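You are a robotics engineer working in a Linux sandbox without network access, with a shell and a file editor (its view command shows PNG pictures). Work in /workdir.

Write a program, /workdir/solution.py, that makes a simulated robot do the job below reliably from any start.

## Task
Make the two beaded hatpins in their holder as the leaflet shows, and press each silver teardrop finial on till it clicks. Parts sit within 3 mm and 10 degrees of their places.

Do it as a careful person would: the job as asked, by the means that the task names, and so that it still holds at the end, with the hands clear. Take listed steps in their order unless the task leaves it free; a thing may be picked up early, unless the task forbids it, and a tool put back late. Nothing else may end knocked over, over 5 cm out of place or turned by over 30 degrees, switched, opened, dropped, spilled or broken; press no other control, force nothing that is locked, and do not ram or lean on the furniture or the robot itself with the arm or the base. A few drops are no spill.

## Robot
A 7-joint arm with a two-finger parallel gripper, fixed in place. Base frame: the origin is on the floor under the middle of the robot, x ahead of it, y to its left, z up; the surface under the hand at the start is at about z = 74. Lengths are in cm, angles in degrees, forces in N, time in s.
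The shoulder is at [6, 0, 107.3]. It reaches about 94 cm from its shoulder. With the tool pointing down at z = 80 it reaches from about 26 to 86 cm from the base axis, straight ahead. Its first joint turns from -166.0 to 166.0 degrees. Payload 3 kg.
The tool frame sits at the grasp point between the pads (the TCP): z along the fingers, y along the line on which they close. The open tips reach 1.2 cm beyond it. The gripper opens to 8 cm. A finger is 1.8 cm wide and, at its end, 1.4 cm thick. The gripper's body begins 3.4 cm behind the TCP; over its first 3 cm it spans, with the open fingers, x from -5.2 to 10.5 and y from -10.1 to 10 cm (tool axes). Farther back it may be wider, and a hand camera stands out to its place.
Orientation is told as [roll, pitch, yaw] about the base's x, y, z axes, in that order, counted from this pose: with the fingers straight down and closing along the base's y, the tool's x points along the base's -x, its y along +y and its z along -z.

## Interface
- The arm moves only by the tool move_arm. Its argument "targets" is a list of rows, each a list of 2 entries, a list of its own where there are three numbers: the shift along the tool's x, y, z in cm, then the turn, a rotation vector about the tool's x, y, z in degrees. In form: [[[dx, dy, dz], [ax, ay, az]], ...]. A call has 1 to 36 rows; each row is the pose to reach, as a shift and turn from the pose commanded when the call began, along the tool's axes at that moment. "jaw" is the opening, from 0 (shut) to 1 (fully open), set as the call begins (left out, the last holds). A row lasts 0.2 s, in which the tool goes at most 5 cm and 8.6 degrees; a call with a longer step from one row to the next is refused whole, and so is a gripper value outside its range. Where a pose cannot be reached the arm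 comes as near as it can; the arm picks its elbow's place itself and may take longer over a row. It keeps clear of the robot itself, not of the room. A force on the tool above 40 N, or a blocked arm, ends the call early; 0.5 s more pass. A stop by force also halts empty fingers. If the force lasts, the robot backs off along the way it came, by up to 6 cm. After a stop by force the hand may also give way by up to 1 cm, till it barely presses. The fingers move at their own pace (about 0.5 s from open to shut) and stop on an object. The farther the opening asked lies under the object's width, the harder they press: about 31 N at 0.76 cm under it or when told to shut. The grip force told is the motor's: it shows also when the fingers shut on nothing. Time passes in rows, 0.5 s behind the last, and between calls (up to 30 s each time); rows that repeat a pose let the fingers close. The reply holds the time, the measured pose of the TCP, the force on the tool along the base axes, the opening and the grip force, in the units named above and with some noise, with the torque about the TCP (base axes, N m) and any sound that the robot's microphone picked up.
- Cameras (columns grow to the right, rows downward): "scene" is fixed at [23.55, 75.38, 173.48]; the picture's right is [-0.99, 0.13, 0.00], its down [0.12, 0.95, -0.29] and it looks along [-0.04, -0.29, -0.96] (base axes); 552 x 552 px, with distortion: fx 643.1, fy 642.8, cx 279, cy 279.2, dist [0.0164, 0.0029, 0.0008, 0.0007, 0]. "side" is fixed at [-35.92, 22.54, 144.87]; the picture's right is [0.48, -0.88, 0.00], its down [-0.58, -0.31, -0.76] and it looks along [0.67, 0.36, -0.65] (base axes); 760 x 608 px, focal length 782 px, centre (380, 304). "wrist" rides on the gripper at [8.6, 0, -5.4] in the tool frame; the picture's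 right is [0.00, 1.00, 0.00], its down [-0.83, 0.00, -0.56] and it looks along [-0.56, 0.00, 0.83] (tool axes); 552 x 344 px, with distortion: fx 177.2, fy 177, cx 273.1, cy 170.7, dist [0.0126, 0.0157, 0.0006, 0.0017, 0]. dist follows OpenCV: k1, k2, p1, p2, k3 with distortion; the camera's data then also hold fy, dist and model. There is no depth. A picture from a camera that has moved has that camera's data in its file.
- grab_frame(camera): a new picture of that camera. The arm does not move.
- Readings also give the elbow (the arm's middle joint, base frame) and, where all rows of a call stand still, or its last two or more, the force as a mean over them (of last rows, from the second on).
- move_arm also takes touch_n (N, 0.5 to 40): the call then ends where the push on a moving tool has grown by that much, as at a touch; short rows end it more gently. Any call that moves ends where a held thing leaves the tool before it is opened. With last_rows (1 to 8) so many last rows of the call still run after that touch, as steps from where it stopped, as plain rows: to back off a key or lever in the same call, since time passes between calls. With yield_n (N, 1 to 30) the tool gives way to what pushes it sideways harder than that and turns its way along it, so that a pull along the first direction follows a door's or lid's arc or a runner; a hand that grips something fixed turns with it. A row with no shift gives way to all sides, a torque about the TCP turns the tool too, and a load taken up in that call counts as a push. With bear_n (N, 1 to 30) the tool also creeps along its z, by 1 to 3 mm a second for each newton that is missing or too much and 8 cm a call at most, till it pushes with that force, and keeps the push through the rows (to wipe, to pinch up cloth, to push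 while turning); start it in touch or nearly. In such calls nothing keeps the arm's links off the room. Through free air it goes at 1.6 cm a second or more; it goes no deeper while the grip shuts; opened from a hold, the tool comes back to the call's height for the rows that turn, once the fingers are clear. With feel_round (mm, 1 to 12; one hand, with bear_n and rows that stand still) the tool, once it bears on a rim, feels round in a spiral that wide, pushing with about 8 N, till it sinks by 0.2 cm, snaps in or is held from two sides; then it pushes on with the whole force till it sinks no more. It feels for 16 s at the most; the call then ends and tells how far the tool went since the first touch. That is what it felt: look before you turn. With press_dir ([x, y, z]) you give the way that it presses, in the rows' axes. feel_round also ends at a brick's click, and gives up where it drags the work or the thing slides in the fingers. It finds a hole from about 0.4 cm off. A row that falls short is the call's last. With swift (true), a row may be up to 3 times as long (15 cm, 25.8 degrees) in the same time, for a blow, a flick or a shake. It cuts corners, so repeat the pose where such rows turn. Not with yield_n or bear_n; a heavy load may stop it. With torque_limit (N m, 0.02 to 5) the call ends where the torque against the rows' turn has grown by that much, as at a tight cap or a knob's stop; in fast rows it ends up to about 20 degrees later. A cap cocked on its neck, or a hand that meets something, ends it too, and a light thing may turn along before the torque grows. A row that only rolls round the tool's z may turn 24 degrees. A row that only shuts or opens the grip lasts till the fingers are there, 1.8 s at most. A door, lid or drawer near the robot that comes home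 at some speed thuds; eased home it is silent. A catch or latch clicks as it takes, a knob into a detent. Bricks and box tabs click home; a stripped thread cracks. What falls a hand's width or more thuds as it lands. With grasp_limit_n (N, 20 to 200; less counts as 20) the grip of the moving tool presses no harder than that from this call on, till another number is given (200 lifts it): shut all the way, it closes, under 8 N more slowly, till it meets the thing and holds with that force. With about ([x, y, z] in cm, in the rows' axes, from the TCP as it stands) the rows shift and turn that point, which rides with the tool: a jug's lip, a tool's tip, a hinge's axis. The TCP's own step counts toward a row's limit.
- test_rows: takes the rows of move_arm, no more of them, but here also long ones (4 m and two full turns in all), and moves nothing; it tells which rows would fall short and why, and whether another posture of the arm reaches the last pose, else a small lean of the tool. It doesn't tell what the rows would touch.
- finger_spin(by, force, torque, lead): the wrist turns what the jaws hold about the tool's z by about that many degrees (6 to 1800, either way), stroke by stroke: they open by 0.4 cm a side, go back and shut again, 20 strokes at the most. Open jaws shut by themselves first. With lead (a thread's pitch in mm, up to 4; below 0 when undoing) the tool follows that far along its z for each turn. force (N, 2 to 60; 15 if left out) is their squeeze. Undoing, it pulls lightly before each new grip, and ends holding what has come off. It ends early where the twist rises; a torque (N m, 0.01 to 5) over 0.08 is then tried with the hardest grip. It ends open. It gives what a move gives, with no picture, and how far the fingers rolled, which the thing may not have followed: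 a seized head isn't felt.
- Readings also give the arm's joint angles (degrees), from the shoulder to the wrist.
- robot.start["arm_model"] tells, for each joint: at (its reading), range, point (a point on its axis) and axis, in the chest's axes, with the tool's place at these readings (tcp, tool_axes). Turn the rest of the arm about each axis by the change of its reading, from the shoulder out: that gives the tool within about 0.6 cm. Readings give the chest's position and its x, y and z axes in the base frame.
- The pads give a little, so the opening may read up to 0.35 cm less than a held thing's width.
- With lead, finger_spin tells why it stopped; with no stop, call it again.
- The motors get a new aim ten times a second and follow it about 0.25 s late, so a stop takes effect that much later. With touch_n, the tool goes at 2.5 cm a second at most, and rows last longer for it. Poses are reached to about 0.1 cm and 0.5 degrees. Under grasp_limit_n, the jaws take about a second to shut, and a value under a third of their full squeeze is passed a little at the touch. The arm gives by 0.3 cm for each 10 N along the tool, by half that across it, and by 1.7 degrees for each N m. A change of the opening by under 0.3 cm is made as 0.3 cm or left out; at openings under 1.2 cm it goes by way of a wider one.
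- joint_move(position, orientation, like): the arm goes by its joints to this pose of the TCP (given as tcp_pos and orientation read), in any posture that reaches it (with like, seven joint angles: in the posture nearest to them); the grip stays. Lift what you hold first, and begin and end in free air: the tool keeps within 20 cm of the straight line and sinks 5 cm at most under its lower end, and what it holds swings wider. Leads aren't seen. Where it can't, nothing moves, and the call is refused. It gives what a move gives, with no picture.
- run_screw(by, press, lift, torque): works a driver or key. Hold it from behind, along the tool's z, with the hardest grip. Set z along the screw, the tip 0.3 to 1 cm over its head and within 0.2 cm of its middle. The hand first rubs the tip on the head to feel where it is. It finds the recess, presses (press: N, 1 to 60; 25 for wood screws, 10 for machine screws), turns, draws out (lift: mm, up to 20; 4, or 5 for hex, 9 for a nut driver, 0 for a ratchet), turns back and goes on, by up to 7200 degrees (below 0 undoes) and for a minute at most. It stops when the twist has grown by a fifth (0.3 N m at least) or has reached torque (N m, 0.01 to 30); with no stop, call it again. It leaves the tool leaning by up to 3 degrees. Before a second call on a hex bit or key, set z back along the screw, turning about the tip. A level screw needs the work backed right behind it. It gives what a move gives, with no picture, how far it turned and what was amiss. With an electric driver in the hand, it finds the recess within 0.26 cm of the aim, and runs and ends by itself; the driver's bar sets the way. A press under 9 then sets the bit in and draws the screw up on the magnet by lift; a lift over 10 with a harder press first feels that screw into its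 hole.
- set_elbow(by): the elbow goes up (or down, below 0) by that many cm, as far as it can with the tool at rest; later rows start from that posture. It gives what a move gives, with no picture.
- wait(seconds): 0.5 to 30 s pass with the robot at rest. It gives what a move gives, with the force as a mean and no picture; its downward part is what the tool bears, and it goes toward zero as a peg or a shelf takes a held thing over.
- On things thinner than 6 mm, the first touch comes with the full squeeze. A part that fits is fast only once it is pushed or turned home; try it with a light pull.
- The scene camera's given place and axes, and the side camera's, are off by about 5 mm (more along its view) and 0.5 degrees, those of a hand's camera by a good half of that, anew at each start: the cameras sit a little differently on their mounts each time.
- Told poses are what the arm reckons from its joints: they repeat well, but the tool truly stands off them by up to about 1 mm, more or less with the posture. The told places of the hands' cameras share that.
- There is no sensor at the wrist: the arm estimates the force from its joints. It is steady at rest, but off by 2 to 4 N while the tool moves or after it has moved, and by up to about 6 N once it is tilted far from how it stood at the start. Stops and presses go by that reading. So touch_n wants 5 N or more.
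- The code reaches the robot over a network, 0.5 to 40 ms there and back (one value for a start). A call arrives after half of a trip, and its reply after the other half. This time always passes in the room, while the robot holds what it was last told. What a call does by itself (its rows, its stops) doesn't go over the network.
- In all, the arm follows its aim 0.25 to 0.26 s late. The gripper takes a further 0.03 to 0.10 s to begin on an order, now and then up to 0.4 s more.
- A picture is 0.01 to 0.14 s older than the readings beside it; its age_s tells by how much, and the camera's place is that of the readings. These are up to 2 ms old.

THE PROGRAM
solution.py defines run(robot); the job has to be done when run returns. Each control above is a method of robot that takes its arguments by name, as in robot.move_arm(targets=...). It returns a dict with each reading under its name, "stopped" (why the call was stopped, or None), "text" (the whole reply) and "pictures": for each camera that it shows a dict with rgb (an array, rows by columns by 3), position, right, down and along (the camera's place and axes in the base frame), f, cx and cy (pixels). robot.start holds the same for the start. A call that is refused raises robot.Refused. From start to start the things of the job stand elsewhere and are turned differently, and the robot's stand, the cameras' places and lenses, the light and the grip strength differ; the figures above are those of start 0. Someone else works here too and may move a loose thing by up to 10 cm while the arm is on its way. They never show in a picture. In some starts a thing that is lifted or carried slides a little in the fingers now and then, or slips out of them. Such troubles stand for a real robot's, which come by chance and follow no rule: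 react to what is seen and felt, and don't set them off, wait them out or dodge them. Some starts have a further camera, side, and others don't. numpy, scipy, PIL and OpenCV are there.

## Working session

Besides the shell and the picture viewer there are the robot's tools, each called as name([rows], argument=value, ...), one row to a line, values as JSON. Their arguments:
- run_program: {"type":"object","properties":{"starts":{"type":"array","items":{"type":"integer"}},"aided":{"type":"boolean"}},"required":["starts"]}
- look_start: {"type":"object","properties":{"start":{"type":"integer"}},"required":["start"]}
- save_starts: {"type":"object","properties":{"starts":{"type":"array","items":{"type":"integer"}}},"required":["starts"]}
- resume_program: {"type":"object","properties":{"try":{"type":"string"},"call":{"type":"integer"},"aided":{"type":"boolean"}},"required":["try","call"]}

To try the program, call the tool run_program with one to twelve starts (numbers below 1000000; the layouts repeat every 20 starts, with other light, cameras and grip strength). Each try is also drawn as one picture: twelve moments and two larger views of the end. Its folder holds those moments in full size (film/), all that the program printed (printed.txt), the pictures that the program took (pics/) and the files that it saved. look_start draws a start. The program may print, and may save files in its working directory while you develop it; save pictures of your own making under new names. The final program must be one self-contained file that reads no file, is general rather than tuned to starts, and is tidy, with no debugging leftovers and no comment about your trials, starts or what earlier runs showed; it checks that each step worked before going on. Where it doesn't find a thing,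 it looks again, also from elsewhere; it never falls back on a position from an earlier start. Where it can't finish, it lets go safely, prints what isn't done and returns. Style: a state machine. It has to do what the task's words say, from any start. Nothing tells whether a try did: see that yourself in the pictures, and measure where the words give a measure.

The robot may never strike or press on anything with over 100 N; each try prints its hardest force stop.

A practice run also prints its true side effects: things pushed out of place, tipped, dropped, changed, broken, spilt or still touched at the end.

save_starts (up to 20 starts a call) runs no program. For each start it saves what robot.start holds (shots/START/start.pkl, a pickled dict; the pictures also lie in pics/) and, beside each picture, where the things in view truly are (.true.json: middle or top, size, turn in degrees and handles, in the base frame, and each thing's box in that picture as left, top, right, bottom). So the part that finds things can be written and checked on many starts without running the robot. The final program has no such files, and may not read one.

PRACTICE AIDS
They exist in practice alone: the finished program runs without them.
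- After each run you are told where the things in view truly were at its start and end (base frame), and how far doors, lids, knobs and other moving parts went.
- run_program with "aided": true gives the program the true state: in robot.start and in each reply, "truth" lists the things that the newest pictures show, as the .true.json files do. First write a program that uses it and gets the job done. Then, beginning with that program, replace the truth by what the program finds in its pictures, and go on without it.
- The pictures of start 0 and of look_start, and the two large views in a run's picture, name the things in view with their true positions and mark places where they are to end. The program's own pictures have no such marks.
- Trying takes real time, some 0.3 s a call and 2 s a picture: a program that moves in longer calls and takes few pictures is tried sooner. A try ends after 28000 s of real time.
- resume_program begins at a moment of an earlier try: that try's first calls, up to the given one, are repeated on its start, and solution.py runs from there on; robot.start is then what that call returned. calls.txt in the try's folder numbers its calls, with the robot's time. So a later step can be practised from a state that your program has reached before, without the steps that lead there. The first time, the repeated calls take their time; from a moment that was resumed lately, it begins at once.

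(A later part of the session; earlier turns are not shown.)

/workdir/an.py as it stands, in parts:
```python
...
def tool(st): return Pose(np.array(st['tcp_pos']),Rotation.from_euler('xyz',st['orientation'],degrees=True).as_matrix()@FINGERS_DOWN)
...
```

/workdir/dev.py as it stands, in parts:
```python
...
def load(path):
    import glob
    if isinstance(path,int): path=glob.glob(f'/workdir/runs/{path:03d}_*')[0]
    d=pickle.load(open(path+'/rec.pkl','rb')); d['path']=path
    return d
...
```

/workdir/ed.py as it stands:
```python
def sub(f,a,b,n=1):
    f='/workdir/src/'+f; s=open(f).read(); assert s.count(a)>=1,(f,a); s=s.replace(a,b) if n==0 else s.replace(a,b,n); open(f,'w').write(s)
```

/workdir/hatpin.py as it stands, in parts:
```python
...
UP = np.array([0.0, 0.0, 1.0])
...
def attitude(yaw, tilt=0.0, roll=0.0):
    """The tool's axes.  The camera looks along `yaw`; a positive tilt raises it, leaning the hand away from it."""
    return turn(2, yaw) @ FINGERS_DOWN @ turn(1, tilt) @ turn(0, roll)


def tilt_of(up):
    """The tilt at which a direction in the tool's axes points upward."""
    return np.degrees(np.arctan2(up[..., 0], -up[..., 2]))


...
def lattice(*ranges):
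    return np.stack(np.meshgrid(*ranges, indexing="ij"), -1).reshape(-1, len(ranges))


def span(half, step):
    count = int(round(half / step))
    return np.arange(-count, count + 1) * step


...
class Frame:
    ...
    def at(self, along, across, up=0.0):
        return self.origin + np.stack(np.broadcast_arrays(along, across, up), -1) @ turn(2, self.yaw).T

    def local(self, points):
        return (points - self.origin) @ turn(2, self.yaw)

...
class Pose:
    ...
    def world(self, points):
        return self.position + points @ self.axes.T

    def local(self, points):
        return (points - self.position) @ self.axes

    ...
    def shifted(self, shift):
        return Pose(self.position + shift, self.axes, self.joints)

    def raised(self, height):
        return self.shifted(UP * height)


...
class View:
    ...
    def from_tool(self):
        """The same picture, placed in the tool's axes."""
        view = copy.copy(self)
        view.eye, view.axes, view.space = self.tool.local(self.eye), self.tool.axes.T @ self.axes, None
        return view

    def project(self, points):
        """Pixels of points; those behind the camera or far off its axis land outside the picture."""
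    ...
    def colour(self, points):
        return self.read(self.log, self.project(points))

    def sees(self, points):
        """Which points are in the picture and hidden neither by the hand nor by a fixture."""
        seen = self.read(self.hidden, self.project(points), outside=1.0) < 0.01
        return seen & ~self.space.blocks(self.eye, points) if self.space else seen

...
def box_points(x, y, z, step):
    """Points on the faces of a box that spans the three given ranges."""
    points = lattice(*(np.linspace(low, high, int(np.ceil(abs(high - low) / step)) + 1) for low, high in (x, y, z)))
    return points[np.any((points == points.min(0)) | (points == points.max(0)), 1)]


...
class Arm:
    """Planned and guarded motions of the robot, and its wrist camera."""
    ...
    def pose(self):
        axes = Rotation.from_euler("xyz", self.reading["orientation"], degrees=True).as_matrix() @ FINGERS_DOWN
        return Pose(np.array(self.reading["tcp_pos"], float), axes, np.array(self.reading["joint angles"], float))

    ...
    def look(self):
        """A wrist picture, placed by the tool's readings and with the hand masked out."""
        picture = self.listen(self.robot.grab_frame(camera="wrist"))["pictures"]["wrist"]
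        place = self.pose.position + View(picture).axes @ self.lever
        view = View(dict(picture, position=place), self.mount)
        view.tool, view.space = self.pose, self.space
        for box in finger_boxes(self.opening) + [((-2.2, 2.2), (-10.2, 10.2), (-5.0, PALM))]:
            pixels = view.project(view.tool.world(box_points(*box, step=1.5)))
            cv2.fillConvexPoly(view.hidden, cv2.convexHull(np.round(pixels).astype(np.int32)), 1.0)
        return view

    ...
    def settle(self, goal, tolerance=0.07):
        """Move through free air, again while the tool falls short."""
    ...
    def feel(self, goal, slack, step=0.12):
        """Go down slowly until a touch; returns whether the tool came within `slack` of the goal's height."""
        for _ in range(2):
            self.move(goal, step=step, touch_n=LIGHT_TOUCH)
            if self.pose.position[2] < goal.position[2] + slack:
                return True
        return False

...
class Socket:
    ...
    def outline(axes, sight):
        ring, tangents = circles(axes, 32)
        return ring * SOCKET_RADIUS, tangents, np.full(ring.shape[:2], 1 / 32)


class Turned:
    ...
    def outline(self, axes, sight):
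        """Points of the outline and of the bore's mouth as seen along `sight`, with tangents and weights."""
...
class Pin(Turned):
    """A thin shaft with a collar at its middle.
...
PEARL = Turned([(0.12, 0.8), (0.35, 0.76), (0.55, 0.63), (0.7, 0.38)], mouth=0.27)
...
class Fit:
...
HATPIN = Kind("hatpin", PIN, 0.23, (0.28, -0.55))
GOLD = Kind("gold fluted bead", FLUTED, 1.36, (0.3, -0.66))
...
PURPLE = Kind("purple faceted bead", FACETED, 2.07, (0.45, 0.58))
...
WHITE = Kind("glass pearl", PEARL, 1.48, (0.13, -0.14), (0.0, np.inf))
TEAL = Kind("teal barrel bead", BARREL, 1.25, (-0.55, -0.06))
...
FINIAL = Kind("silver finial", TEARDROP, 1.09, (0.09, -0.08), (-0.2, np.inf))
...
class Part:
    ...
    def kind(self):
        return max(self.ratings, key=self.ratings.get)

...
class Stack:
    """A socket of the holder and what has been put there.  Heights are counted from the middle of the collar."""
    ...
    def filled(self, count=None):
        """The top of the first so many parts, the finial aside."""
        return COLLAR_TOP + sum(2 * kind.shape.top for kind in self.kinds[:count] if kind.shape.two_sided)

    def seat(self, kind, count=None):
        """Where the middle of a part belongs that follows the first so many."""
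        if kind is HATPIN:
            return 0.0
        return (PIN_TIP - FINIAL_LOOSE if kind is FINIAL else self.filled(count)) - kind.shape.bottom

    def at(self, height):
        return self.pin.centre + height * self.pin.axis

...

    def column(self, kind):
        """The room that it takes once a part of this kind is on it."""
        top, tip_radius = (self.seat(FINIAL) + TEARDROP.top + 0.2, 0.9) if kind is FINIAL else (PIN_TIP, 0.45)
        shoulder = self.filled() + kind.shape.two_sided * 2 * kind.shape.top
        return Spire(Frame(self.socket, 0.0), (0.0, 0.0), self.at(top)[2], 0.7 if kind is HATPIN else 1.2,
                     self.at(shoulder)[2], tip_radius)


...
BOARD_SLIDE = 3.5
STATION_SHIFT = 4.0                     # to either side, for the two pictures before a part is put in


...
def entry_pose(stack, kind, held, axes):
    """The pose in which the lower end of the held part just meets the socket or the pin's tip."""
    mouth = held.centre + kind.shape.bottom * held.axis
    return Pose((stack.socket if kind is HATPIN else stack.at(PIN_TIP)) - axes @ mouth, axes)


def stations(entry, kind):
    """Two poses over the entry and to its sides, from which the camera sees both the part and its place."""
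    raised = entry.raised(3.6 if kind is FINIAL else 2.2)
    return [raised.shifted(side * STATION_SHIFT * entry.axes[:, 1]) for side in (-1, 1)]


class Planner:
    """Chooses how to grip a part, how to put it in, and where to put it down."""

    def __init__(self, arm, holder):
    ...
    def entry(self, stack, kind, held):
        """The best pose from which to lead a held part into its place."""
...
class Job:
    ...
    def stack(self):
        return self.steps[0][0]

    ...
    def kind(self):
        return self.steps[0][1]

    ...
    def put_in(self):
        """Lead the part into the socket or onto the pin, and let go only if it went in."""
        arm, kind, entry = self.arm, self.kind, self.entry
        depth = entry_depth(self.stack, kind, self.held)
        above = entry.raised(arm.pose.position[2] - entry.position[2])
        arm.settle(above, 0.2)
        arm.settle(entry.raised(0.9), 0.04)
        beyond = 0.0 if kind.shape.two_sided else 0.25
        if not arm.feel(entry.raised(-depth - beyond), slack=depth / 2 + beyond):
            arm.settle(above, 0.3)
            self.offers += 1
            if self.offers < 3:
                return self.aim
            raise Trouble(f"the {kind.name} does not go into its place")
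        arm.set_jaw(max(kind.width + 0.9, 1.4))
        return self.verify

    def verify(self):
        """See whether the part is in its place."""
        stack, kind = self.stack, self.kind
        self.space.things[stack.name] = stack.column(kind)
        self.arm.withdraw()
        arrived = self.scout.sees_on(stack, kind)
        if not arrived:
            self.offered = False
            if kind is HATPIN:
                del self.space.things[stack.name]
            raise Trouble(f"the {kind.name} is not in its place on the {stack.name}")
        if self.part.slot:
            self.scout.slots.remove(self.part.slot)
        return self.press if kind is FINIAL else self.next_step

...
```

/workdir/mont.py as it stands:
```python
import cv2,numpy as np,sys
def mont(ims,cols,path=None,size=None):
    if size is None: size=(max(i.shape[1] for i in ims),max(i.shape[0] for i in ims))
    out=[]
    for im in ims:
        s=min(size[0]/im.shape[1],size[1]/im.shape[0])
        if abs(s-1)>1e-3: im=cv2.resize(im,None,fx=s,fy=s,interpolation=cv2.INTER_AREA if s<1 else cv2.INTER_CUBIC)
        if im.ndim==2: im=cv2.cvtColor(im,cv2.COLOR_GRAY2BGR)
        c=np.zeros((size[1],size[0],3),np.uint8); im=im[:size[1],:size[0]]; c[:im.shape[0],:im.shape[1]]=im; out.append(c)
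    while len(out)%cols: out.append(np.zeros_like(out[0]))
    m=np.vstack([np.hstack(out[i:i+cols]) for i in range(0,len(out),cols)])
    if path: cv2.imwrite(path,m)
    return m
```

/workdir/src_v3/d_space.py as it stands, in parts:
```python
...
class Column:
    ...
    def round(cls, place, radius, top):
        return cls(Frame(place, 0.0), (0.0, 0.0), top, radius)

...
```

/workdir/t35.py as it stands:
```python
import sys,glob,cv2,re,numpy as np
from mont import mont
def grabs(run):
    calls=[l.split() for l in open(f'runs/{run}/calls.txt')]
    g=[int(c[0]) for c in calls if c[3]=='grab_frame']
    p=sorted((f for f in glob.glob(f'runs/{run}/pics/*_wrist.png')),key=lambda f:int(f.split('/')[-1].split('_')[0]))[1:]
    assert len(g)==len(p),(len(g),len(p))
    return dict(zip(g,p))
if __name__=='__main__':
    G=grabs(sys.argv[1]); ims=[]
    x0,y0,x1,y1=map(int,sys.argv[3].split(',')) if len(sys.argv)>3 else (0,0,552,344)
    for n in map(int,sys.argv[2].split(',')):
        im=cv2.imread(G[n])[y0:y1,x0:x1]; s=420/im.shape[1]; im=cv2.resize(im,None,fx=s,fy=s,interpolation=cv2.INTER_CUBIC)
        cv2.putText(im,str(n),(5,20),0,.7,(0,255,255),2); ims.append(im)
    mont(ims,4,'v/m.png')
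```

View /workdir/v/m.png

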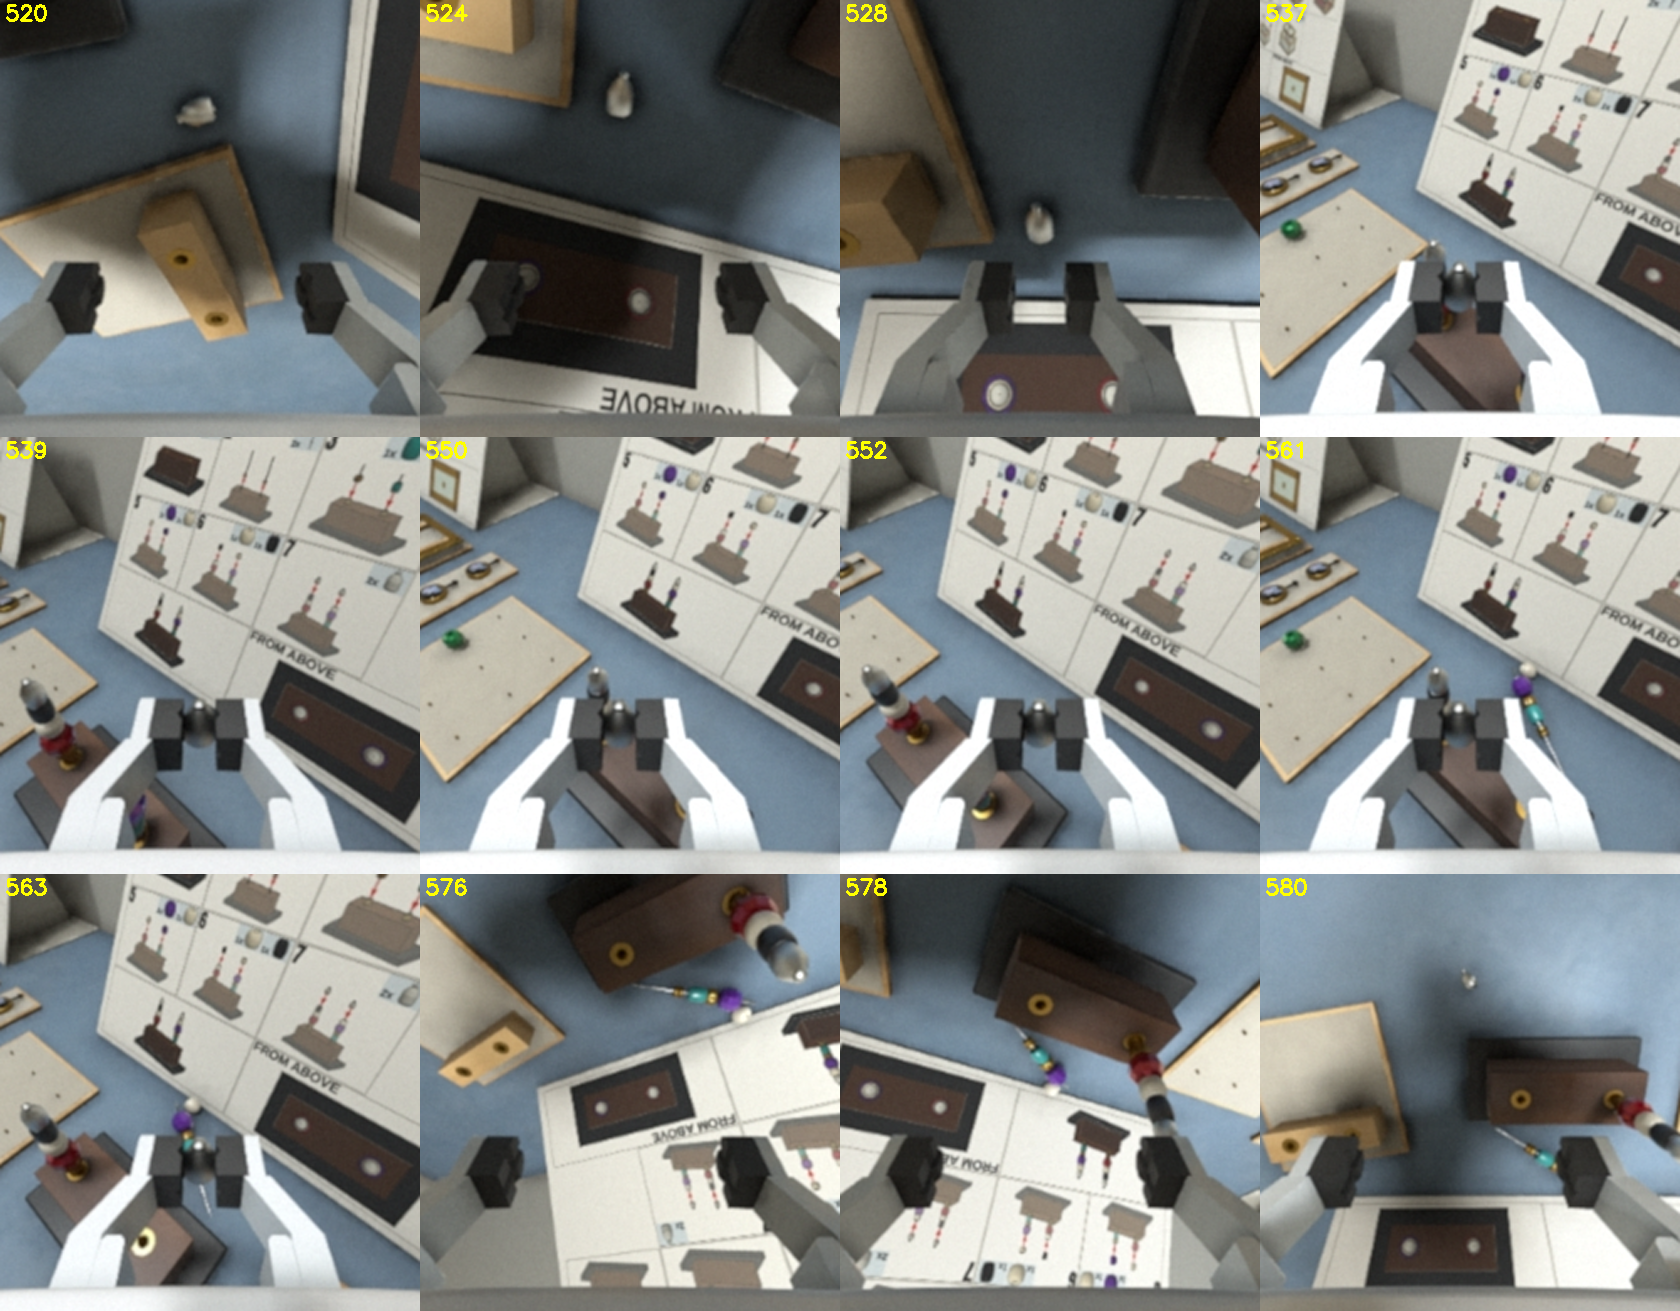

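```bash
cd /workdir && cp solution.py hatpin_v8.py && cat > solution.py <<'E'
import numpy as np, cv2
def run(robot):
    s=robot.start
    print({k:v for k,v in s.items() if k in('clock','tcp_pos','orientation','ft_force','mean force','ft_torque','opening','stopped','heard')})
    print(s.get('text','')[:600])
    for cam in ('wrist','side','scene'):
        r=robot.grab_frame(camera=cam)
        for t in r.get('truth') or []:
            if abs(t['centre'][0]-33)<4.5 and 'holder' not in t['name'] and 'leaflet' not in t['name']: print(cam,t['name'],t['centre'],t.get('tilt'))
E
python3 t35.py 036_start301 537,539,550,552 200,180,360,320
```

```text
(no output)
```

resume_program(try="036_start301", call=543, aided=true)

```text
start 301: the program ran to its end; ended at 884 s after 3 calls; force stops 0; side effects: hatpin finial is still touched; picture: runs/037_start301/film.png
truly, at the start (base frame, cm): hatpin middle [47.3, 57.5, 80.8], turned 99.0 degrees; fluted bead middle [28.6, 41.5, 74.4], turned -2.0 degrees; faceted bead middle [3.2, 70.8, 75.0], turned 65.0 degrees; glass pearl middle [23.8, 37.0, 74.7], turned -114.0 degrees; barrel bead middle [24.8, 62.1, 74.8], turned -67.0 degrees; hatpin middle [52.9, 58.5, 80.8], turned 99.0 degrees; barrel bead middle [36.0, 35.8, 74.8], turned 141.0 degrees; fluted bead middle [15.8, 37.3, 74.4], turned -177.0 degrees; faceted bead middle [41.7, 41.0, 75.0], turned -37.0 degrees; glass pearl middle [30.7, 61.8, 74.7], turned -136.0 degrees; teardrop finial middle [52.6, 48.0, 75.4], turned -173.0 degrees; teardrop finial middle [41.0, 59.5, 74.6], turned 14.0 degrees
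truly, at the end (base frame, cm): hatpin middle [25.9, 53.5, 81.4], turned 130.0 degrees; fluted bead middle [25.8, 53.5, 80.9], turned 23.0 degrees; faceted bead middle [25.8, 53.4, 82.4], turned 171.0 degrees; glass pearl middle [33.1, 53.5, 85.7], turned -84.0 degrees; barrel bead middle [25.8, 53.4, 85.6], turned -73.0 degrees; hatpin middle [33.1, 53.5, 81.4], turned 101.0 degrees; barrel bead middle [33.0, 53.6, 81.3], turned 178.0 degrees; fluted bead middle [33.0, 53.5, 82.5], turned -140.0 degrees; faceted bead middle [33.1, 53.6, 84.0], turned 3.0 degrees; glass pearl middle [25.8, 53.4, 84.1], turned -136.0 degrees; teardrop finial middle [25.9, 53.5, 87.4], turned -99.0 degrees; teardrop finial middle [32.8, 53.6, 88.7], turned 171.0 degrees; hatpin holder middle [29.5, 53.5, 76.8], turned 0.0 degrees; pin board middle [50.7, 54.7, 75.8], turned 10.0 degrees; hatpin leaflet middle [29.6, 75.9, 87.3], turned 0.0 degrees; bead board middle [9.5, 52.0, 74.6], turned 0.0 degrees
{'stopped': None, 'clock': 884.0, 'tcp_pos': [33.46, 52.74, 89.17], 'orientation': [1.1, 84.8, -49.0], 'ft_force': [3.7, 0.4, -2.1], 'mean force': [3.41, 0.51, -2.17], 'ft_torque': [0.14, 0.18, 0.77], 'opening': 1.1}
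clock: 884.0
tcp_pos: [33.46, 52.74, 89.17]
orientation: [1.1, 84.8, -49.0]
ft_force: [3.7, 0.4, -2.1]
mean force: [3.41, 0.51, -2.17]
ft_torque: [0.14, 0.18, 0.77]
opening: 1.1
grip_force: 30.1
joint angles: [38.6, 35.3, 5.1, 116.0, 88.6, 81.5, 28.9]
elbow: [25.1, 16.09, 128.3]
joints allow a turn about the tool's z of: [90.0, -230.0]
chest position: [0.01, 0.0, 107.3]
chest axes: [[1.0, 0.0, 0.0], [0.0, 1.0, 0.0], [0.0, 0.0, 1.0]]
wrist glass pearl [33.1, 53.5, 85.7] 0
wrist hatpin [33.1, 53.5, 81.4] 0
wrist barrel bead [33.0, 53.6, 81.3] 0
wrist fluted bead [33.0, 53.5, 82.5] 0
wrist faceted bead [33.1, 53.6, 84.0] 0
wrist teardrop finial [32.8, 53.6, 88.7] 11
side glass pearl [33.1, 53.5, 85.7] 0
side hatpin [33.1, 53.5, 81.4] 0
side barrel bead [33.0, 53.6, 81.3] 0
side fluted bead [33.0, 53.5, 82.5] 0
side faceted bead [33.1, 53.6, 84.0] 0
side teardrop finial [32.8, 53.6, 88.7] 11
scene glass pearl [33.1, 53.5, 85.7] 0
scene hatpin [33.1, 53.5, 81.4] 0
scene barrel bead [33.0, 53.6, 81.3] 0
scene fluted bead [33.0, 53.5, 82.5] 0
scene faceted bead [33.1, 53.6, 84.0] 0
scene teardrop finial [32.8, 53.6, 88.7] 11
```

resume_program(try="036_start301", call=545, aided=true)

```text
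start 301: the program ran to its end; ended at 889 s after 3 calls; force stops 0; side effects: hatpin finial is still touched; picture: runs/038_start301/film.png
truly, at the start (base frame, cm): hatpin middle [47.3, 57.5, 80.8], turned 99.0 degrees; fluted bead middle [28.6, 41.5, 74.4], turned -2.0 degrees; faceted bead middle [3.2, 70.8, 75.0], turned 65.0 degrees; glass pearl middle [23.8, 37.0, 74.7], turned -114.0 degrees; barrel bead middle [24.8, 62.1, 74.8], turned -67.0 degrees; hatpin middle [52.9, 58.5, 80.8], turned 99.0 degrees; barrel bead middle [36.0, 35.8, 74.8], turned 141.0 degrees; fluted bead middle [15.8, 37.3, 74.4], turned -177.0 degrees; faceted bead middle [41.7, 41.0, 75.0], turned -37.0 degrees; glass pearl middle [30.7, 61.8, 74.7], turned -136.0 degrees; teardrop finial middle [52.6, 48.0, 75.4], turned -173.0 degrees; teardrop finial middle [41.0, 59.5, 74.6], turned 14.0 degrees
truly, at the end (base frame, cm): hatpin middle [25.9, 53.5, 81.4], turned 130.0 degrees; fluted bead middle [25.8, 53.5, 80.9], turned 23.0 degrees; faceted bead middle [25.8, 53.4, 82.4], turned 171.0 degrees; glass pearl middle [32.8, 53.5, 85.7], turned -84.0 degrees; barrel bead middle [25.8, 53.4, 85.6], turned -73.0 degrees; hatpin middle [33.0, 53.5, 81.5], turned 97.0 degrees; barrel bead middle [32.9, 53.5, 81.3], turned 177.0 degrees; fluted bead middle [32.9, 53.5, 82.5], turned -140.0 degrees; faceted bead middle [32.8, 53.5, 84.0], turned 3.0 degrees; glass pearl middle [25.8, 53.4, 84.1], turned -136.0 degrees; teardrop finial middle [25.9, 53.5, 87.4], turned -99.0 degrees; teardrop finial middle [32.7, 53.6, 87.6], turned 171.0 degrees; hatpin holder middle [29.5, 53.5, 76.8], turned 0.0 degrees; pin board middle [50.7, 54.7, 75.8], turned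 10.0 degrees; hatpin leaflet middle [29.6, 75.9, 87.3], turned 0.0 degrees; bead board middle [9.5, 52.0, 74.6], turned 0.0 degrees
{'stopped': "stopped in row 4: the force on the tool changed by as much as was asked; the commanded pose now lies on the row's line, as far along as the tool got", 'clock': 888.6, 'tcp_pos': [33.42, 52.77, 88.02], 'orientation': [1.8, 85.0, -48.4], 'ft_force': [2.3, 2.5, -0.1], 'ft_torque': [-0.03, 0.13, 0.63], 'opening': 1.1}
clock: 888.6
tcp_pos: [33.42, 52.77, 88.02]
orientation: [1.8, 85.0, -48.4]
ft_force: [2.3, 2.5, -0.1]
ft_torque: [-0.03, 0.13, 0.63]
opening: 1.1
grip_force: 31.3
joint angles: [39.7, 36.9, 3.8, 115.2, 89.2, 82.2, 27.9]
elbow: [25.31, 16.78, 127.57]
joints allow a turn about the tool's z of: [90.0, -230.0]
chest position: [0.01, 0.0, 107.3]
chest axes: [[1.0, 0.0, 0.0], [0.0, 1.0, 0.0], [0.0, 0.0, 1.0]]
stopped in row 4: the force on the tool changed by as much as was asked; the commanded pose now lies on the row's line, as far along as the tool got
wrist glass pearl [32.8, 53.5, 85.7] 2
wrist hatpin [33.0, 53.5, 81.5] 2
wrist barrel bead [32.9, 53.5, 81.3] 2
wrist fluted bead [32.9, 53.5, 82.5] 2
wrist faceted bead [32.8, 53.5, 84.0] 2
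wrist teardrop finial [32.7, 53.6, 87.6] 8
side glass pearl [32.8, 53.5, 85.7] 2
side hatpin [33.0, 53.5, 81.5] 2
side barrel bead [32.9, 53.5, 81.3] 2
side fluted bead [32.9, 53.5, 82.5] 2
side faceted bead [32.8, 53.5, 84.0] 2
side teardrop finial [32.7, 53.6, 87.6] 8
scene glass pearl [32.8, 53.5, 85.7] 2
scene hatpin [33.0, 53.5, 81.5] 2
scene barrel bead [32.9, 53.5, 81.3] 2
scene fluted bead [32.9, 53.5, 82.5] 2
scene faceted bead [32.8, 53.5, 84.0] 2
scene teardrop finial [32.7, 53.6, 87.6] 8
```

resume_program(try="036_start301", call=547, aided=true)

```text
start 301: the program ran to its end; ended at 891 s after 3 calls; force stops 0; side effects: hatpin finial is still touched; picture: runs/039_start301/film.png
truly, at the start (base frame, cm): hatpin middle [47.3, 57.5, 80.8], turned 99.0 degrees; fluted bead middle [28.6, 41.5, 74.4], turned -2.0 degrees; faceted bead middle [3.2, 70.8, 75.0], turned 65.0 degrees; glass pearl middle [23.8, 37.0, 74.7], turned -114.0 degrees; barrel bead middle [24.8, 62.1, 74.8], turned -67.0 degrees; hatpin middle [52.9, 58.5, 80.8], turned 99.0 degrees; barrel bead middle [36.0, 35.8, 74.8], turned 141.0 degrees; fluted bead middle [15.8, 37.3, 74.4], turned -177.0 degrees; faceted bead middle [41.7, 41.0, 75.0], turned -37.0 degrees; glass pearl middle [30.7, 61.8, 74.7], turned -136.0 degrees; teardrop finial middle [52.6, 48.0, 75.4], turned -173.0 degrees; teardrop finial middle [41.0, 59.5, 74.6], turned 14.0 degrees
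truly, at the end (base frame, cm): faceted bead middle [25.8, 53.4, 82.4], turned 171.0 degrees; glass pearl middle [33.0, 53.4, 85.7], turned -87.0 degrees; barrel bead middle [25.8, 53.4, 85.6], turned -73.0 degrees; hatpin middle [33.1, 53.5, 81.4], turned 94.0 degrees; barrel bead middle [33.0, 53.5, 81.3], turned 175.0 degrees; fluted bead middle [33.0, 53.5, 82.5], turned -143.0 degrees; faceted bead middle [33.0, 53.5, 84.0], turned 0.0 degrees; glass pearl middle [25.8, 53.4, 84.1], turned -136.0 degrees; teardrop finial middle [25.9, 53.5, 87.4], turned -99.0 degrees; teardrop finial middle [32.7, 53.5, 92.9], turned 172.0 degrees; hatpin holder middle [29.5, 53.5, 76.8], turned 0.0 degrees; hatpin leaflet middle [29.6, 75.9, 87.3], turned 0.0 degrees; pin board middle [50.7, 54.7, 75.8], turned 10.0 degrees; bead board middle [9.5, 52.0, 74.6], turned 0.0 degrees; spare green bead middle [4.5, 51.5, 75.8], turned 90.0 degrees; acorn nut middle [-3.7, 45.2, 75.7], turned 90.0 degrees
{'stopped': None, 'clock': 891.2, 'tcp_pos': [33.42, 52.73, 93.37], 'orientation': [0.4, 85.1, -49.4], 'ft_force': [2.0, 0.5, -2.2], 'mean force': [1.72, 0.77, -1.93], 'ft_torque': [0.03, 0.2, 0.26], 'opening': 1.1}
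clock: 891.2
tcp_pos: [33.42, 52.73, 93.37]
orientation: [0.4, 85.1, -49.4]
ft_force: [2.0, 0.5, -2.2]
mean force: [1.72, 0.77, -1.93]
ft_torque: [0.03, 0.2, 0.26]
opening: 1.1
grip_force: 30.1
joint angles: [39.1, 29.9, 4.5, 117.9, 88.5, 82.5, 32.4]
elbow: [23.3, 14.89, 130.6]
joints allow a turn about the tool's z of: [80.0, -240.0]
chest position: [0.01, 0.0, 107.3]
chest axes: [[1.0, 0.0, 0.0], [0.0, 1.0, 0.0], [0.0, 0.0, 1.0]]
wrist glass pearl [33.0, 53.4, 85.7] 0
wrist hatpin [33.1, 53.5, 81.4] 0
wrist barrel bead [33.0, 53.5, 81.3] 0
wrist fluted bead [33.0, 53.5, 82.5] 0
wrist faceted bead [33.0, 53.5, 84.0] 0
wrist teardrop finial [32.7, 53.5, 92.9] 8
side glass pearl [33.0, 53.4, 85.7] 0
side hatpin [33.1, 53.5, 81.4] 0
side barrel bead [33.0, 53.5, 81.3] 0
side fluted bead [33.0, 53.5, 82.5] 0
side faceted bead [33.0, 53.5, 84.0] 0
side teardrop finial [32.7, 53.5, 92.9] 8
scene glass pearl [33.0, 53.4, 85.7] 0
scene hatpin [33.1, 53.5, 81.4] 0
scene barrel bead [33.0, 53.5, 81.3] 0
scene fluted bead [33.0, 53.5, 82.5] 0
scene faceted bead [33.0, 53.5, 84.0] 0
scene teardrop finial [32.7, 53.5, 92.9] 8
```

View /workdir/v/m.png

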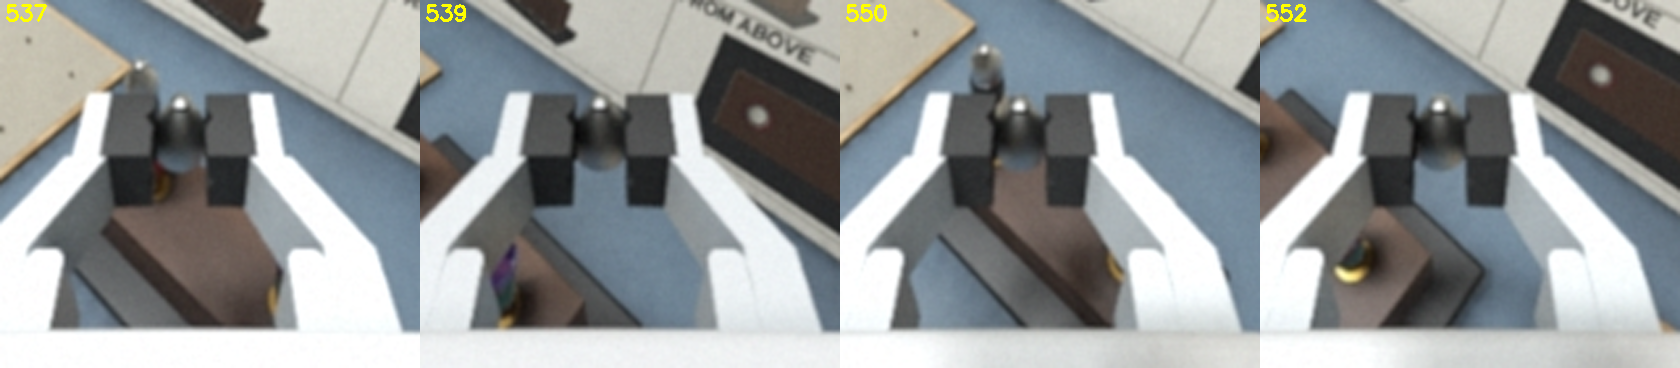

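resume_program(try="036_start301", call=554, aided=true)

```text
start 301: the program ran to its end; ended at 899 s after 3 calls; force stops 0; side effects: hatpin finial is still touched; picture: runs/040_start301/film.png
truly, at the start (base frame, cm): hatpin middle [47.3, 57.5, 80.8], turned 99.0 degrees; fluted bead middle [28.6, 41.5, 74.4], turned -2.0 degrees; faceted bead middle [3.2, 70.8, 75.0], turned 65.0 degrees; glass pearl middle [23.8, 37.0, 74.7], turned -114.0 degrees; barrel bead middle [24.8, 62.1, 74.8], turned -67.0 degrees; hatpin middle [52.9, 58.5, 80.8], turned 99.0 degrees; barrel bead middle [36.0, 35.8, 74.8], turned 141.0 degrees; fluted bead middle [15.8, 37.3, 74.4], turned -177.0 degrees; faceted bead middle [41.7, 41.0, 75.0], turned -37.0 degrees; glass pearl middle [30.7, 61.8, 74.7], turned -136.0 degrees; teardrop finial middle [52.6, 48.0, 75.4], turned -173.0 degrees; teardrop finial middle [41.0, 59.5, 74.6], turned 14.0 degrees
truly, at the end (base frame, cm): hatpin middle [25.9, 53.5, 81.4], turned 130.0 degrees; fluted bead middle [25.8, 53.5, 80.9], turned 23.0 degrees; faceted bead middle [25.8, 53.4, 82.4], turned 171.0 degrees; glass pearl middle [33.0, 53.4, 85.7], turned -87.0 degrees; barrel bead middle [25.8, 53.4, 85.6], turned -73.0 degrees; hatpin middle [33.1, 53.5, 81.4], turned 94.0 degrees; barrel bead middle [33.0, 53.5, 81.3], turned 175.0 degrees; fluted bead middle [33.0, 53.5, 82.5], turned -143.0 degrees; faceted bead middle [33.0, 53.5, 84.0], turned 0.0 degrees; glass pearl middle [25.8, 53.4, 84.1], turned -136.0 degrees; teardrop finial middle [25.9, 53.5, 87.4], turned -99.0 degrees; teardrop finial middle [32.7, 53.7, 88.7], turned 172.0 degrees; hatpin holder middle [29.5, 53.5, 76.8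], turned 0.0 degrees; pin board middle [50.7, 54.7, 75.8], turned 10.0 degrees; hatpin leaflet middle [29.6, 75.9, 87.3], turned 0.0 degrees; bead board middle [9.5, 52.0, 74.6], turned 0.0 degrees
{'stopped': None, 'clock': 898.4, 'tcp_pos': [33.37, 52.92, 89.27], 'orientation': [0.5, 76.7, -49.4], 'ft_force': [2.9, 0.7, -2.2], 'mean force': [2.5, 1.3, -2.14], 'ft_torque': [0.1, 0.05, 0.72], 'opening': 1.1}
clock: 898.4
tcp_pos: [33.37, 52.92, 89.27]
orientation: [0.5, 76.7, -49.4]
ft_force: [2.9, 0.7, -2.2]
mean force: [2.5, 1.3, -2.14]
ft_torque: [0.1, 0.05, 0.72]
opening: 1.1
grip_force: 30.1
joint angles: [37.9, 31.8, 7.9, 117.3, 84.7, 72.7, 32.2]
elbow: [23.9, 15.39, 129.8]
joints allow a turn about the tool's z of: [80.0, -240.0]
chest position: [0.01, 0.0, 107.3]
chest axes: [[1.0, 0.0, 0.0], [0.0, 1.0, 0.0], [0.0, 0.0, 1.0]]
wrist glass pearl [33.0, 53.4, 85.7] 0
wrist hatpin [33.1, 53.5, 81.4] 0
wrist barrel bead [33.0, 53.5, 81.3] 0
wrist fluted bead [33.0, 53.5, 82.5] 0
wrist faceted bead [33.0, 53.5, 84.0] 0
wrist teardrop finial [32.7, 53.7, 88.7] 16
side glass pearl [33.0, 53.4, 85.7] 0
side hatpin [33.1, 53.5, 81.4] 0
side barrel bead [33.0, 53.5, 81.3] 0
side fluted bead [33.0, 53.5, 82.5] 0
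side faceted bead [33.0, 53.5, 84.0] 0
side teardrop finial [32.7, 53.7, 88.7] 16
scene glass pearl [33.0, 53.4, 85.7] 0
scene hatpin [33.1, 53.5, 81.4] 0
scene barrel bead [33.0, 53.5, 81.3] 0
scene fluted bead [33.0, 53.5, 82.5] 0
scene faceted bead [33.0, 53.5, 84.0] 0
scene teardrop finial [32.7, 53.7, 88.7] 16
```

resume_program(try="036_start301", call=556, aided=true)

```text
start 301: the program ran to its end; ended at 903 s after 3 calls; force stops 0; side effects: hatpin finial is still touched; picture: runs/041_start301/film.png
truly, at the start (base frame, cm): hatpin middle [47.3, 57.5, 80.8], turned 99.0 degrees; fluted bead middle [28.6, 41.5, 74.4], turned -2.0 degrees; faceted bead middle [3.2, 70.8, 75.0], turned 65.0 degrees; glass pearl middle [23.8, 37.0, 74.7], turned -114.0 degrees; barrel bead middle [24.8, 62.1, 74.8], turned -67.0 degrees; hatpin middle [52.9, 58.5, 80.8], turned 99.0 degrees; barrel bead middle [36.0, 35.8, 74.8], turned 141.0 degrees; fluted bead middle [15.8, 37.3, 74.4], turned -177.0 degrees; faceted bead middle [41.7, 41.0, 75.0], turned -37.0 degrees; glass pearl middle [30.7, 61.8, 74.7], turned -136.0 degrees; teardrop finial middle [52.6, 48.0, 75.4], turned -173.0 degrees; teardrop finial middle [41.0, 59.5, 74.6], turned 14.0 degrees
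truly, at the end (base frame, cm): hatpin middle [25.9, 53.5, 81.4], turned 130.0 degrees; fluted bead middle [25.8, 53.5, 80.9], turned 23.0 degrees; faceted bead middle [25.8, 53.4, 82.4], turned 171.0 degrees; glass pearl middle [32.8, 53.6, 85.7], turned -91.0 degrees; barrel bead middle [25.8, 53.4, 85.6], turned -73.0 degrees; hatpin middle [33.0, 53.5, 81.5], turned 94.0 degrees; barrel bead middle [32.9, 53.6, 81.3], turned 173.0 degrees; fluted bead middle [32.9, 53.6, 82.5], turned -142.0 degrees; faceted bead middle [32.9, 53.6, 84.0], turned 1.0 degrees; glass pearl middle [25.8, 53.4, 84.1], turned -136.0 degrees; teardrop finial middle [25.9, 53.5, 87.4], turned -99.0 degrees; teardrop finial middle [32.8, 53.7, 87.6], turned 171.0 degrees; hatpin holder middle [29.5, 53.5, 76.8], turned 0.0 degrees; pin board middle [50.7, 54.7, 75.8], turned 10.0 degrees; hatpin leaflet middle [29.6, 75.9, 87.3], turned 0.0 degrees; bead board middle [9.5, 52.0, 74.6], turned 0.0 degrees
{'stopped': "stopped in row 6: the force on the tool changed by as much as was asked; the commanded pose now lies on the row's line, as far along as the tool got", 'clock': 902.8, 'tcp_pos': [33.35, 52.92, 88.16], 'orientation': [0.5, 76.7, -49.9], 'ft_force': [1.2, 1.1, -0.6], 'ft_torque': [0.12, 0.01, 0.64], 'opening': 1.1}
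clock: 902.8
tcp_pos: [33.35, 52.92, 88.16]
orientation: [0.5, 76.7, -49.9]
ft_force: [1.2, 1.1, -0.6]
ft_torque: [0.12, 0.01, 0.64]
opening: 1.1
grip_force: 31.3
joint angles: [37.8, 33.2, 8.1, 117.0, 85.3, 72.2, 31.1]
elbow: [24.41, 15.68, 129.27]
joints allow a turn about the tool's z of: [80.0, -240.0]
chest position: [0.01, 0.0, 107.3]
chest axes: [[1.0, 0.0, 0.0], [0.0, 1.0, 0.0], [0.0, 0.0, 1.0]]
stopped in row 6: the force on the tool changed by as much as was asked; the commanded pose now lies on the row's line, as far along as the tool got
wrist glass pearl [32.8, 53.6, 85.7] 2
wrist hatpin [33.0, 53.5, 81.5] 2
wrist barrel bead [32.9, 53.6, 81.3] 2
wrist fluted bead [32.9, 53.6, 82.5] 2
wrist faceted bead [32.9, 53.6, 84.0] 2
wrist teardrop finial [32.8, 53.7, 87.6] 11
side glass pearl [32.8, 53.6, 85.7] 2
side hatpin [33.0, 53.5, 81.5] 2
side barrel bead [32.9, 53.6, 81.3] 2
side fluted bead [32.9, 53.6, 82.5] 2
side faceted bead [32.9, 53.6, 84.0] 2
side teardrop finial [32.8, 53.7, 87.6] 11
scene glass pearl [32.8, 53.6, 85.7] 2
scene hatpin [33.0, 53.5, 81.5] 2
scene barrel bead [32.9, 53.6, 81.3] 2
scene fluted bead [32.9, 53.6, 82.5] 2
scene faceted bead [32.9, 53.6, 84.0] 2
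scene teardrop finial [32.8, 53.7, 87.6] 11
```

resume_program(try="036_start301", call=557, aided=true)

```text
start 301: the program ran to its end; ended at 904 s after 3 calls; force stops 0; side effects: hatpin finial is still touched; picture: runs/042_start301/film.png
truly, at the start (base frame, cm): hatpin middle [47.3, 57.5, 80.8], turned 99.0 degrees; fluted bead middle [28.6, 41.5, 74.4], turned -2.0 degrees; faceted bead middle [3.2, 70.8, 75.0], turned 65.0 degrees; glass pearl middle [23.8, 37.0, 74.7], turned -114.0 degrees; barrel bead middle [24.8, 62.1, 74.8], turned -67.0 degrees; hatpin middle [52.9, 58.5, 80.8], turned 99.0 degrees; barrel bead middle [36.0, 35.8, 74.8], turned 141.0 degrees; fluted bead middle [15.8, 37.3, 74.4], turned -177.0 degrees; faceted bead middle [41.7, 41.0, 75.0], turned -37.0 degrees; glass pearl middle [30.7, 61.8, 74.7], turned -136.0 degrees; teardrop finial middle [52.6, 48.0, 75.4], turned -173.0 degrees; teardrop finial middle [41.0, 59.5, 74.6], turned 14.0 degrees
truly, at the end (base frame, cm): faceted bead middle [25.8, 53.4, 82.4], turned 171.0 degrees; glass pearl middle [32.8, 53.5, 89.4], turned -96.0 degrees; barrel bead middle [25.8, 53.4, 85.6], turned -73.0 degrees; hatpin middle [33.1, 53.4, 85.2], turned 90.0 degrees; barrel bead middle [33.0, 53.4, 85.0], turned 169.0 degrees; fluted bead middle [32.9, 53.4, 86.2], turned -146.0 degrees; faceted bead middle [32.9, 53.5, 87.7], turned -4.0 degrees; glass pearl middle [25.8, 53.4, 84.1], turned -136.0 degrees; teardrop finial middle [25.9, 53.5, 87.4], turned -99.0 degrees; teardrop finial middle [32.7, 53.6, 91.3], turned 172.0 degrees; hatpin holder middle [29.5, 53.5, 76.8], turned 0.0 degrees; pin board middle [50.7, 54.7, 75.8], turned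 10.0 degrees; hatpin leaflet middle [29.6, 75.9, 87.3], turned 0.0 degrees; bead board middle [9.5, 52.0, 74.6], turned 0.0 degrees; spare green bead middle [4.5, 51.5, 75.8], turned 90.0 degrees; acorn nut middle [-3.7, 45.2, 75.7], turned 90.0 degrees
{'stopped': None, 'clock': 904.2, 'tcp_pos': [33.32, 52.81, 91.88], 'orientation': [0.0, 76.8, -50.0], 'ft_force': [1.4, 2.0, -1.3], 'mean force': [1.38, 1.61, -1.62], 'ft_torque': [0.2, 0.16, 0.66], 'opening': 1.1}
clock: 904.2
tcp_pos: [33.32, 52.81, 91.88]
orientation: [0.0, 76.8, -50.0]
ft_force: [1.4, 2.0, -1.3]
mean force: [1.38, 1.61, -1.62]
ft_torque: [0.2, 0.16, 0.66]
opening: 1.1
grip_force: 30.1
joint angles: [37.2, 28.4, 8.6, 118.7, 84.3, 73.0, 34.4]
elbow: [22.9, 14.39, 131.2]
joints allow a turn about the tool's z of: [80.0, -240.0]
chest position: [0.01, 0.0, 107.3]
chest axes: [[1.0, 0.0, 0.0], [0.0, 1.0, 0.0], [0.0, 0.0, 1.0]]
wrist glass pearl [32.8, 53.5, 89.4] 3
wrist hatpin [33.1, 53.4, 85.2] 3
wrist barrel bead [33.0, 53.4, 85.0] 3
wrist fluted bead [32.9, 53.4, 86.2] 3
wrist faceted bead [32.9, 53.5, 87.7] 3
wrist teardrop finial [32.7, 53.5, 91.3] 11
side glass pearl [32.8, 53.5, 89.4] 3
side hatpin [33.1, 53.4, 85.2] 3
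side barrel bead [33.0, 53.4, 85.0] 3
side fluted bead [32.9, 53.4, 86.2] 3
side faceted bead [32.9, 53.5, 87.7] 3
side teardrop finial [32.7, 53.6, 91.3] 11
scene glass pearl [32.8, 53.5, 89.4] 3
scene hatpin [33.1, 53.4, 85.2] 3
scene barrel bead [33.0, 53.4, 85.0] 3
scene fluted bead [32.9, 53.4, 86.2] 3
scene faceted bead [32.9, 53.5, 87.7] 3
scene teardrop finial [32.7, 53.6, 91.3] 11
```

```bash
cd /workdir && cat > t36.py <<'E'
from hatpin import *
import dev
d=dev.load('runs/034_start131'); p=d['pics'][5]
class R: start=d['start']; Refused=Exception
a=Arm(R,None); a.reading=dict(p['state'],opening=1.1)
q=dict(p['pic']); q['rgb']=cv2.imdecode(q['rgb'],1); R.grab_frame=lambda camera:{'pictures':{'wrist':q}}
v=a.look().from_tool()
st=Stack('right',np.zeros(3)); st.kinds=[HATPIN,TEAL,GOLD,PURPLE,WHITE]
shape=Pin(PEARL,st.seat(WHITE,-1),st.filled())
for rise in (3.6,2.2):
  print('rise',rise)
  for tilt in range(-80,100,10):
    held=Fit(np.array([0,0,0.9]),np.array([np.sin(np.radians(tilt)),0,-np.cos(np.radians(tilt))]))
    e=entry_pose(st,FINIAL,held,attitude(0,tilt)); row=[]
    for sh in (0,1,2,3,4,5,6,7,8):
        P=e.raised(rise).shifted(sh*e.axes[:,1]); ax=(UP@P.axes)[None]; c=P.local(st.pin.centre)
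        pts,_,w=shape.outline(ax,c-v.eye); row.append((v.sees(pts+c)*w).sum()/w.sum())
    print(tilt,np.round(row,2))
E
python3 t36.py
```

```text
rise 3.6
-80 [1. 1. 1. 1. 1. 1. 1. 1. 1.]
-70 [1. 1. 1. 1. 1. 1. 1. 1. 1.]
-60 [1. 1. 1. 1. 1. 1. 1. 1. 1.]
-50 [1. 1. 1. 1. 1. 1. 1. 1. 1.]
-40 [1. 1. 1. 1. 1. 1. 1. 1. 1.]
-30 [1. 1. 1. 1. 1. 1. 1. 1. 1.]
-20 [1. 1. 1. 1. 1. 1. 1. 1. 1.]
-10 [1. 1. 1. 1. 1. 1. 1. 1. 1.]
0 [1. 1. 1. 1. 1. 1. 1. 1. 1.]
10 [1. 1. 1. 1. 1. 1. 1. 1. 1.]
20 [1. 1. 1. 1. 1. 1. 1. 1. 1.]
30 [1. 1. 1. 1. 1. 1. 1. 1. 1.]
40 [0.94 0.72 0.5  0.72 1.   1.   1.   1.   1.  ]
50 [0.72 0.38 0.   0.41 0.84 1.   1.   1.   1.  ]
60 [0.62 0.34 0.   0.34 0.56 0.78 0.84 1.   1.  ]
70 [0.75 0.34 0.   0.09 0.28 0.38 0.59 0.81 1.  ]
80 [0.78 0.38 0.   0.   0.   0.   0.38 0.75 1.  ]
90 [0.75 0.34 0.   0.   0.   0.   0.34 0.75 1.  ]
rise 2.2
-80 [1. 1. 1. 1. 1. 1. 1. 1. 1.]
-70 [1. 1. 1. 1. 1. 1. 1. 1. 1.]
-60 [1. 1. 1. 1. 1. 1. 1. 1. 1.]
-50 [1. 1. 1. 1. 1. 1. 1. 1. 1.]
-40 [1. 1. 1. 1. 1. 1. 1. 1. 1.]
-30 [1. 1. 1. 1. 1. 1. 1. 1. 1.]
-20 [1. 1. 1. 1. 1. 1. 1. 1. 1.]
-10 [1. 1. 1. 1. 1. 1. 1. 1. 1.]
0 [1. 1. 1. 1. 1. 1. 1. 1. 1.]
10 [1. 1. 1. 1. 1. 1. 1. 1. 1.]
20 [1. 1. 1. 1. 1. 1. 1. 1. 1.]
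30 [1.   0.78 0.75 0.88 1.   1.   1.   1.   1.  ]
40 [0.75 0.66 0.44 0.69 1.   1.   1.   1.   1.  ]
50 [0.62 0.38 0.   0.5  1.   1.   1.   1.   1.  ]
60 [0.59 0.34 0.   0.41 0.84 0.84 1.   1.   1.  ]
70 [0.59 0.34 0.   0.22 0.5  0.56 0.75 1.   1.  ]
80 [0.69 0.34 0.   0.06 0.16 0.34 0.59 1.   1.  ]
90 [0.59 0.34 0.   0.   0.   0.16 0.59 1.   1.  ]
```

```bash
cd /workdir && python3 - <<'E'
from ed import sub
sub('i_plan.py','''STATION_SHIFT = 4.0                     # to either side, for the two pictures before a part is put in
''','')
sub('i_plan.py','''    """Two poses over the entry and to its sides, from which the camera sees both the part and its place."""
    raised = entry.raised(3.6 if kind is FINIAL else 2.2)
    return [raised.shifted(side * STATION_SHIFT * entry.axes[:, 1]) for side in (-1, 1)]
''','''    """Two poses over the entry and to its sides, from which the camera sees both the part and its place.

    A hand that lies level has its fingers between the camera and the pin, so it goes farther aside.
    """
    raised = entry.raised(3.6 if kind is FINIAL else 2.2)
    aside = np.interp(tilt_of(entry.axes[2]), [45, 70], [4.0, 7.5])
    return [raised.shifted(side * aside * entry.axes[:, 1]) for side in (-1, 1)]
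''')
sub('b_view.py','''    def sees(self, points):
''','''    def hide(self, points):
        """Mask what lies behind a convex body, given by points in the tool's axes."""
        pixels = self.project(self.tool.world(points))
        cv2.fillConvexPoly(self.hidden, cv2.convexHull(np.round(pixels).astype(np.int32)), 1.0)

    def sees(self, points):
''')
sub('e_arm.py','''            pixels = view.project(view.tool.world(box_points(*box, step=1.5)))
            cv2.fillConvexPoly(view.hidden, cv2.convexHull(np.round(pixels).astype(np.int32)), 1.0)
''','''            view.hide(box_points(*box, step=1.5))
''')
sub('h_kit.py','''    def column(self, kind):
''','''    def has_risen(self, before, after, most):
        """Whether the collar and the beads stand higher, by up to `most`, in the later of two views from one pose."""
        heights, asides = lattice(np.arange(-0.3, self.filled(), 0.1), span(0.4, 0.1)).T[..., None]
        seated, gains = self.at(heights) + asides * before.axes[:, 0], []
        for rise in np.arange(0.6, most + 0.1, 0.1):
            points = seated + rise * UP
            points = points[after.sees(points) & before.sees(points) & before.sees(points - rise * UP)]
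            if len(points) > 15:
                still, risen = (np.abs(after.colour(points) - before.colour(points - shift * UP)).mean()
                                for shift in (0, rise))
                gains.append(still - risen)
        return max(gains, default=0.0) > 0.02

    def column(self, kind):
''')
sub('y_job.py','''        arm.settle(entry.raised(0.9), 0.04)
        beyond = 0.0 if kind.shape.two_sided else 0.25
        if not arm.feel(entry.raised(-depth - beyond), slack=depth / 2 + beyond):
''','''        arm.settle(entry.raised(0.9), 0.04)
        before = arm.look()
        beyond = 0.0 if kind.shape.two_sided else 0.25
        went_in = arm.feel(entry.raised(-depth - beyond), slack=depth / 2 + beyond) or self.clicked
        if not went_in and (kind is HATPIN or not self.caught_on_pin(before)):
''')
sub('y_job.py','''    def verify(self):
''','''    def caught_on_pin(self, before):
        """Lift a part that stopped short only a little.  If the pin comes along, the part is on it: go back down."""
        arm, stopped = self.arm, self.arm.pose
        arm.settle(before.tool, 0.04)
        after = arm.look()
        for view in before, after:
            view.hide(arm.load)
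        caught = self.stack.has_risen(before, after, before.tool.position[2] - stopped.position[2])
        if caught:
            arm.feel(stopped, slack=0.3)
        return caught

    def verify(self):
''')
E
./build.sh; python3 -c "import hatpin"; grep -n STATION_SHIFT hatpin.py; cat solution_drop.py
```

```text
import sys
sys.path.insert(0,'/workdir')
import devrun
def run(robot): devrun.run(robot,devrun.dropper)
```

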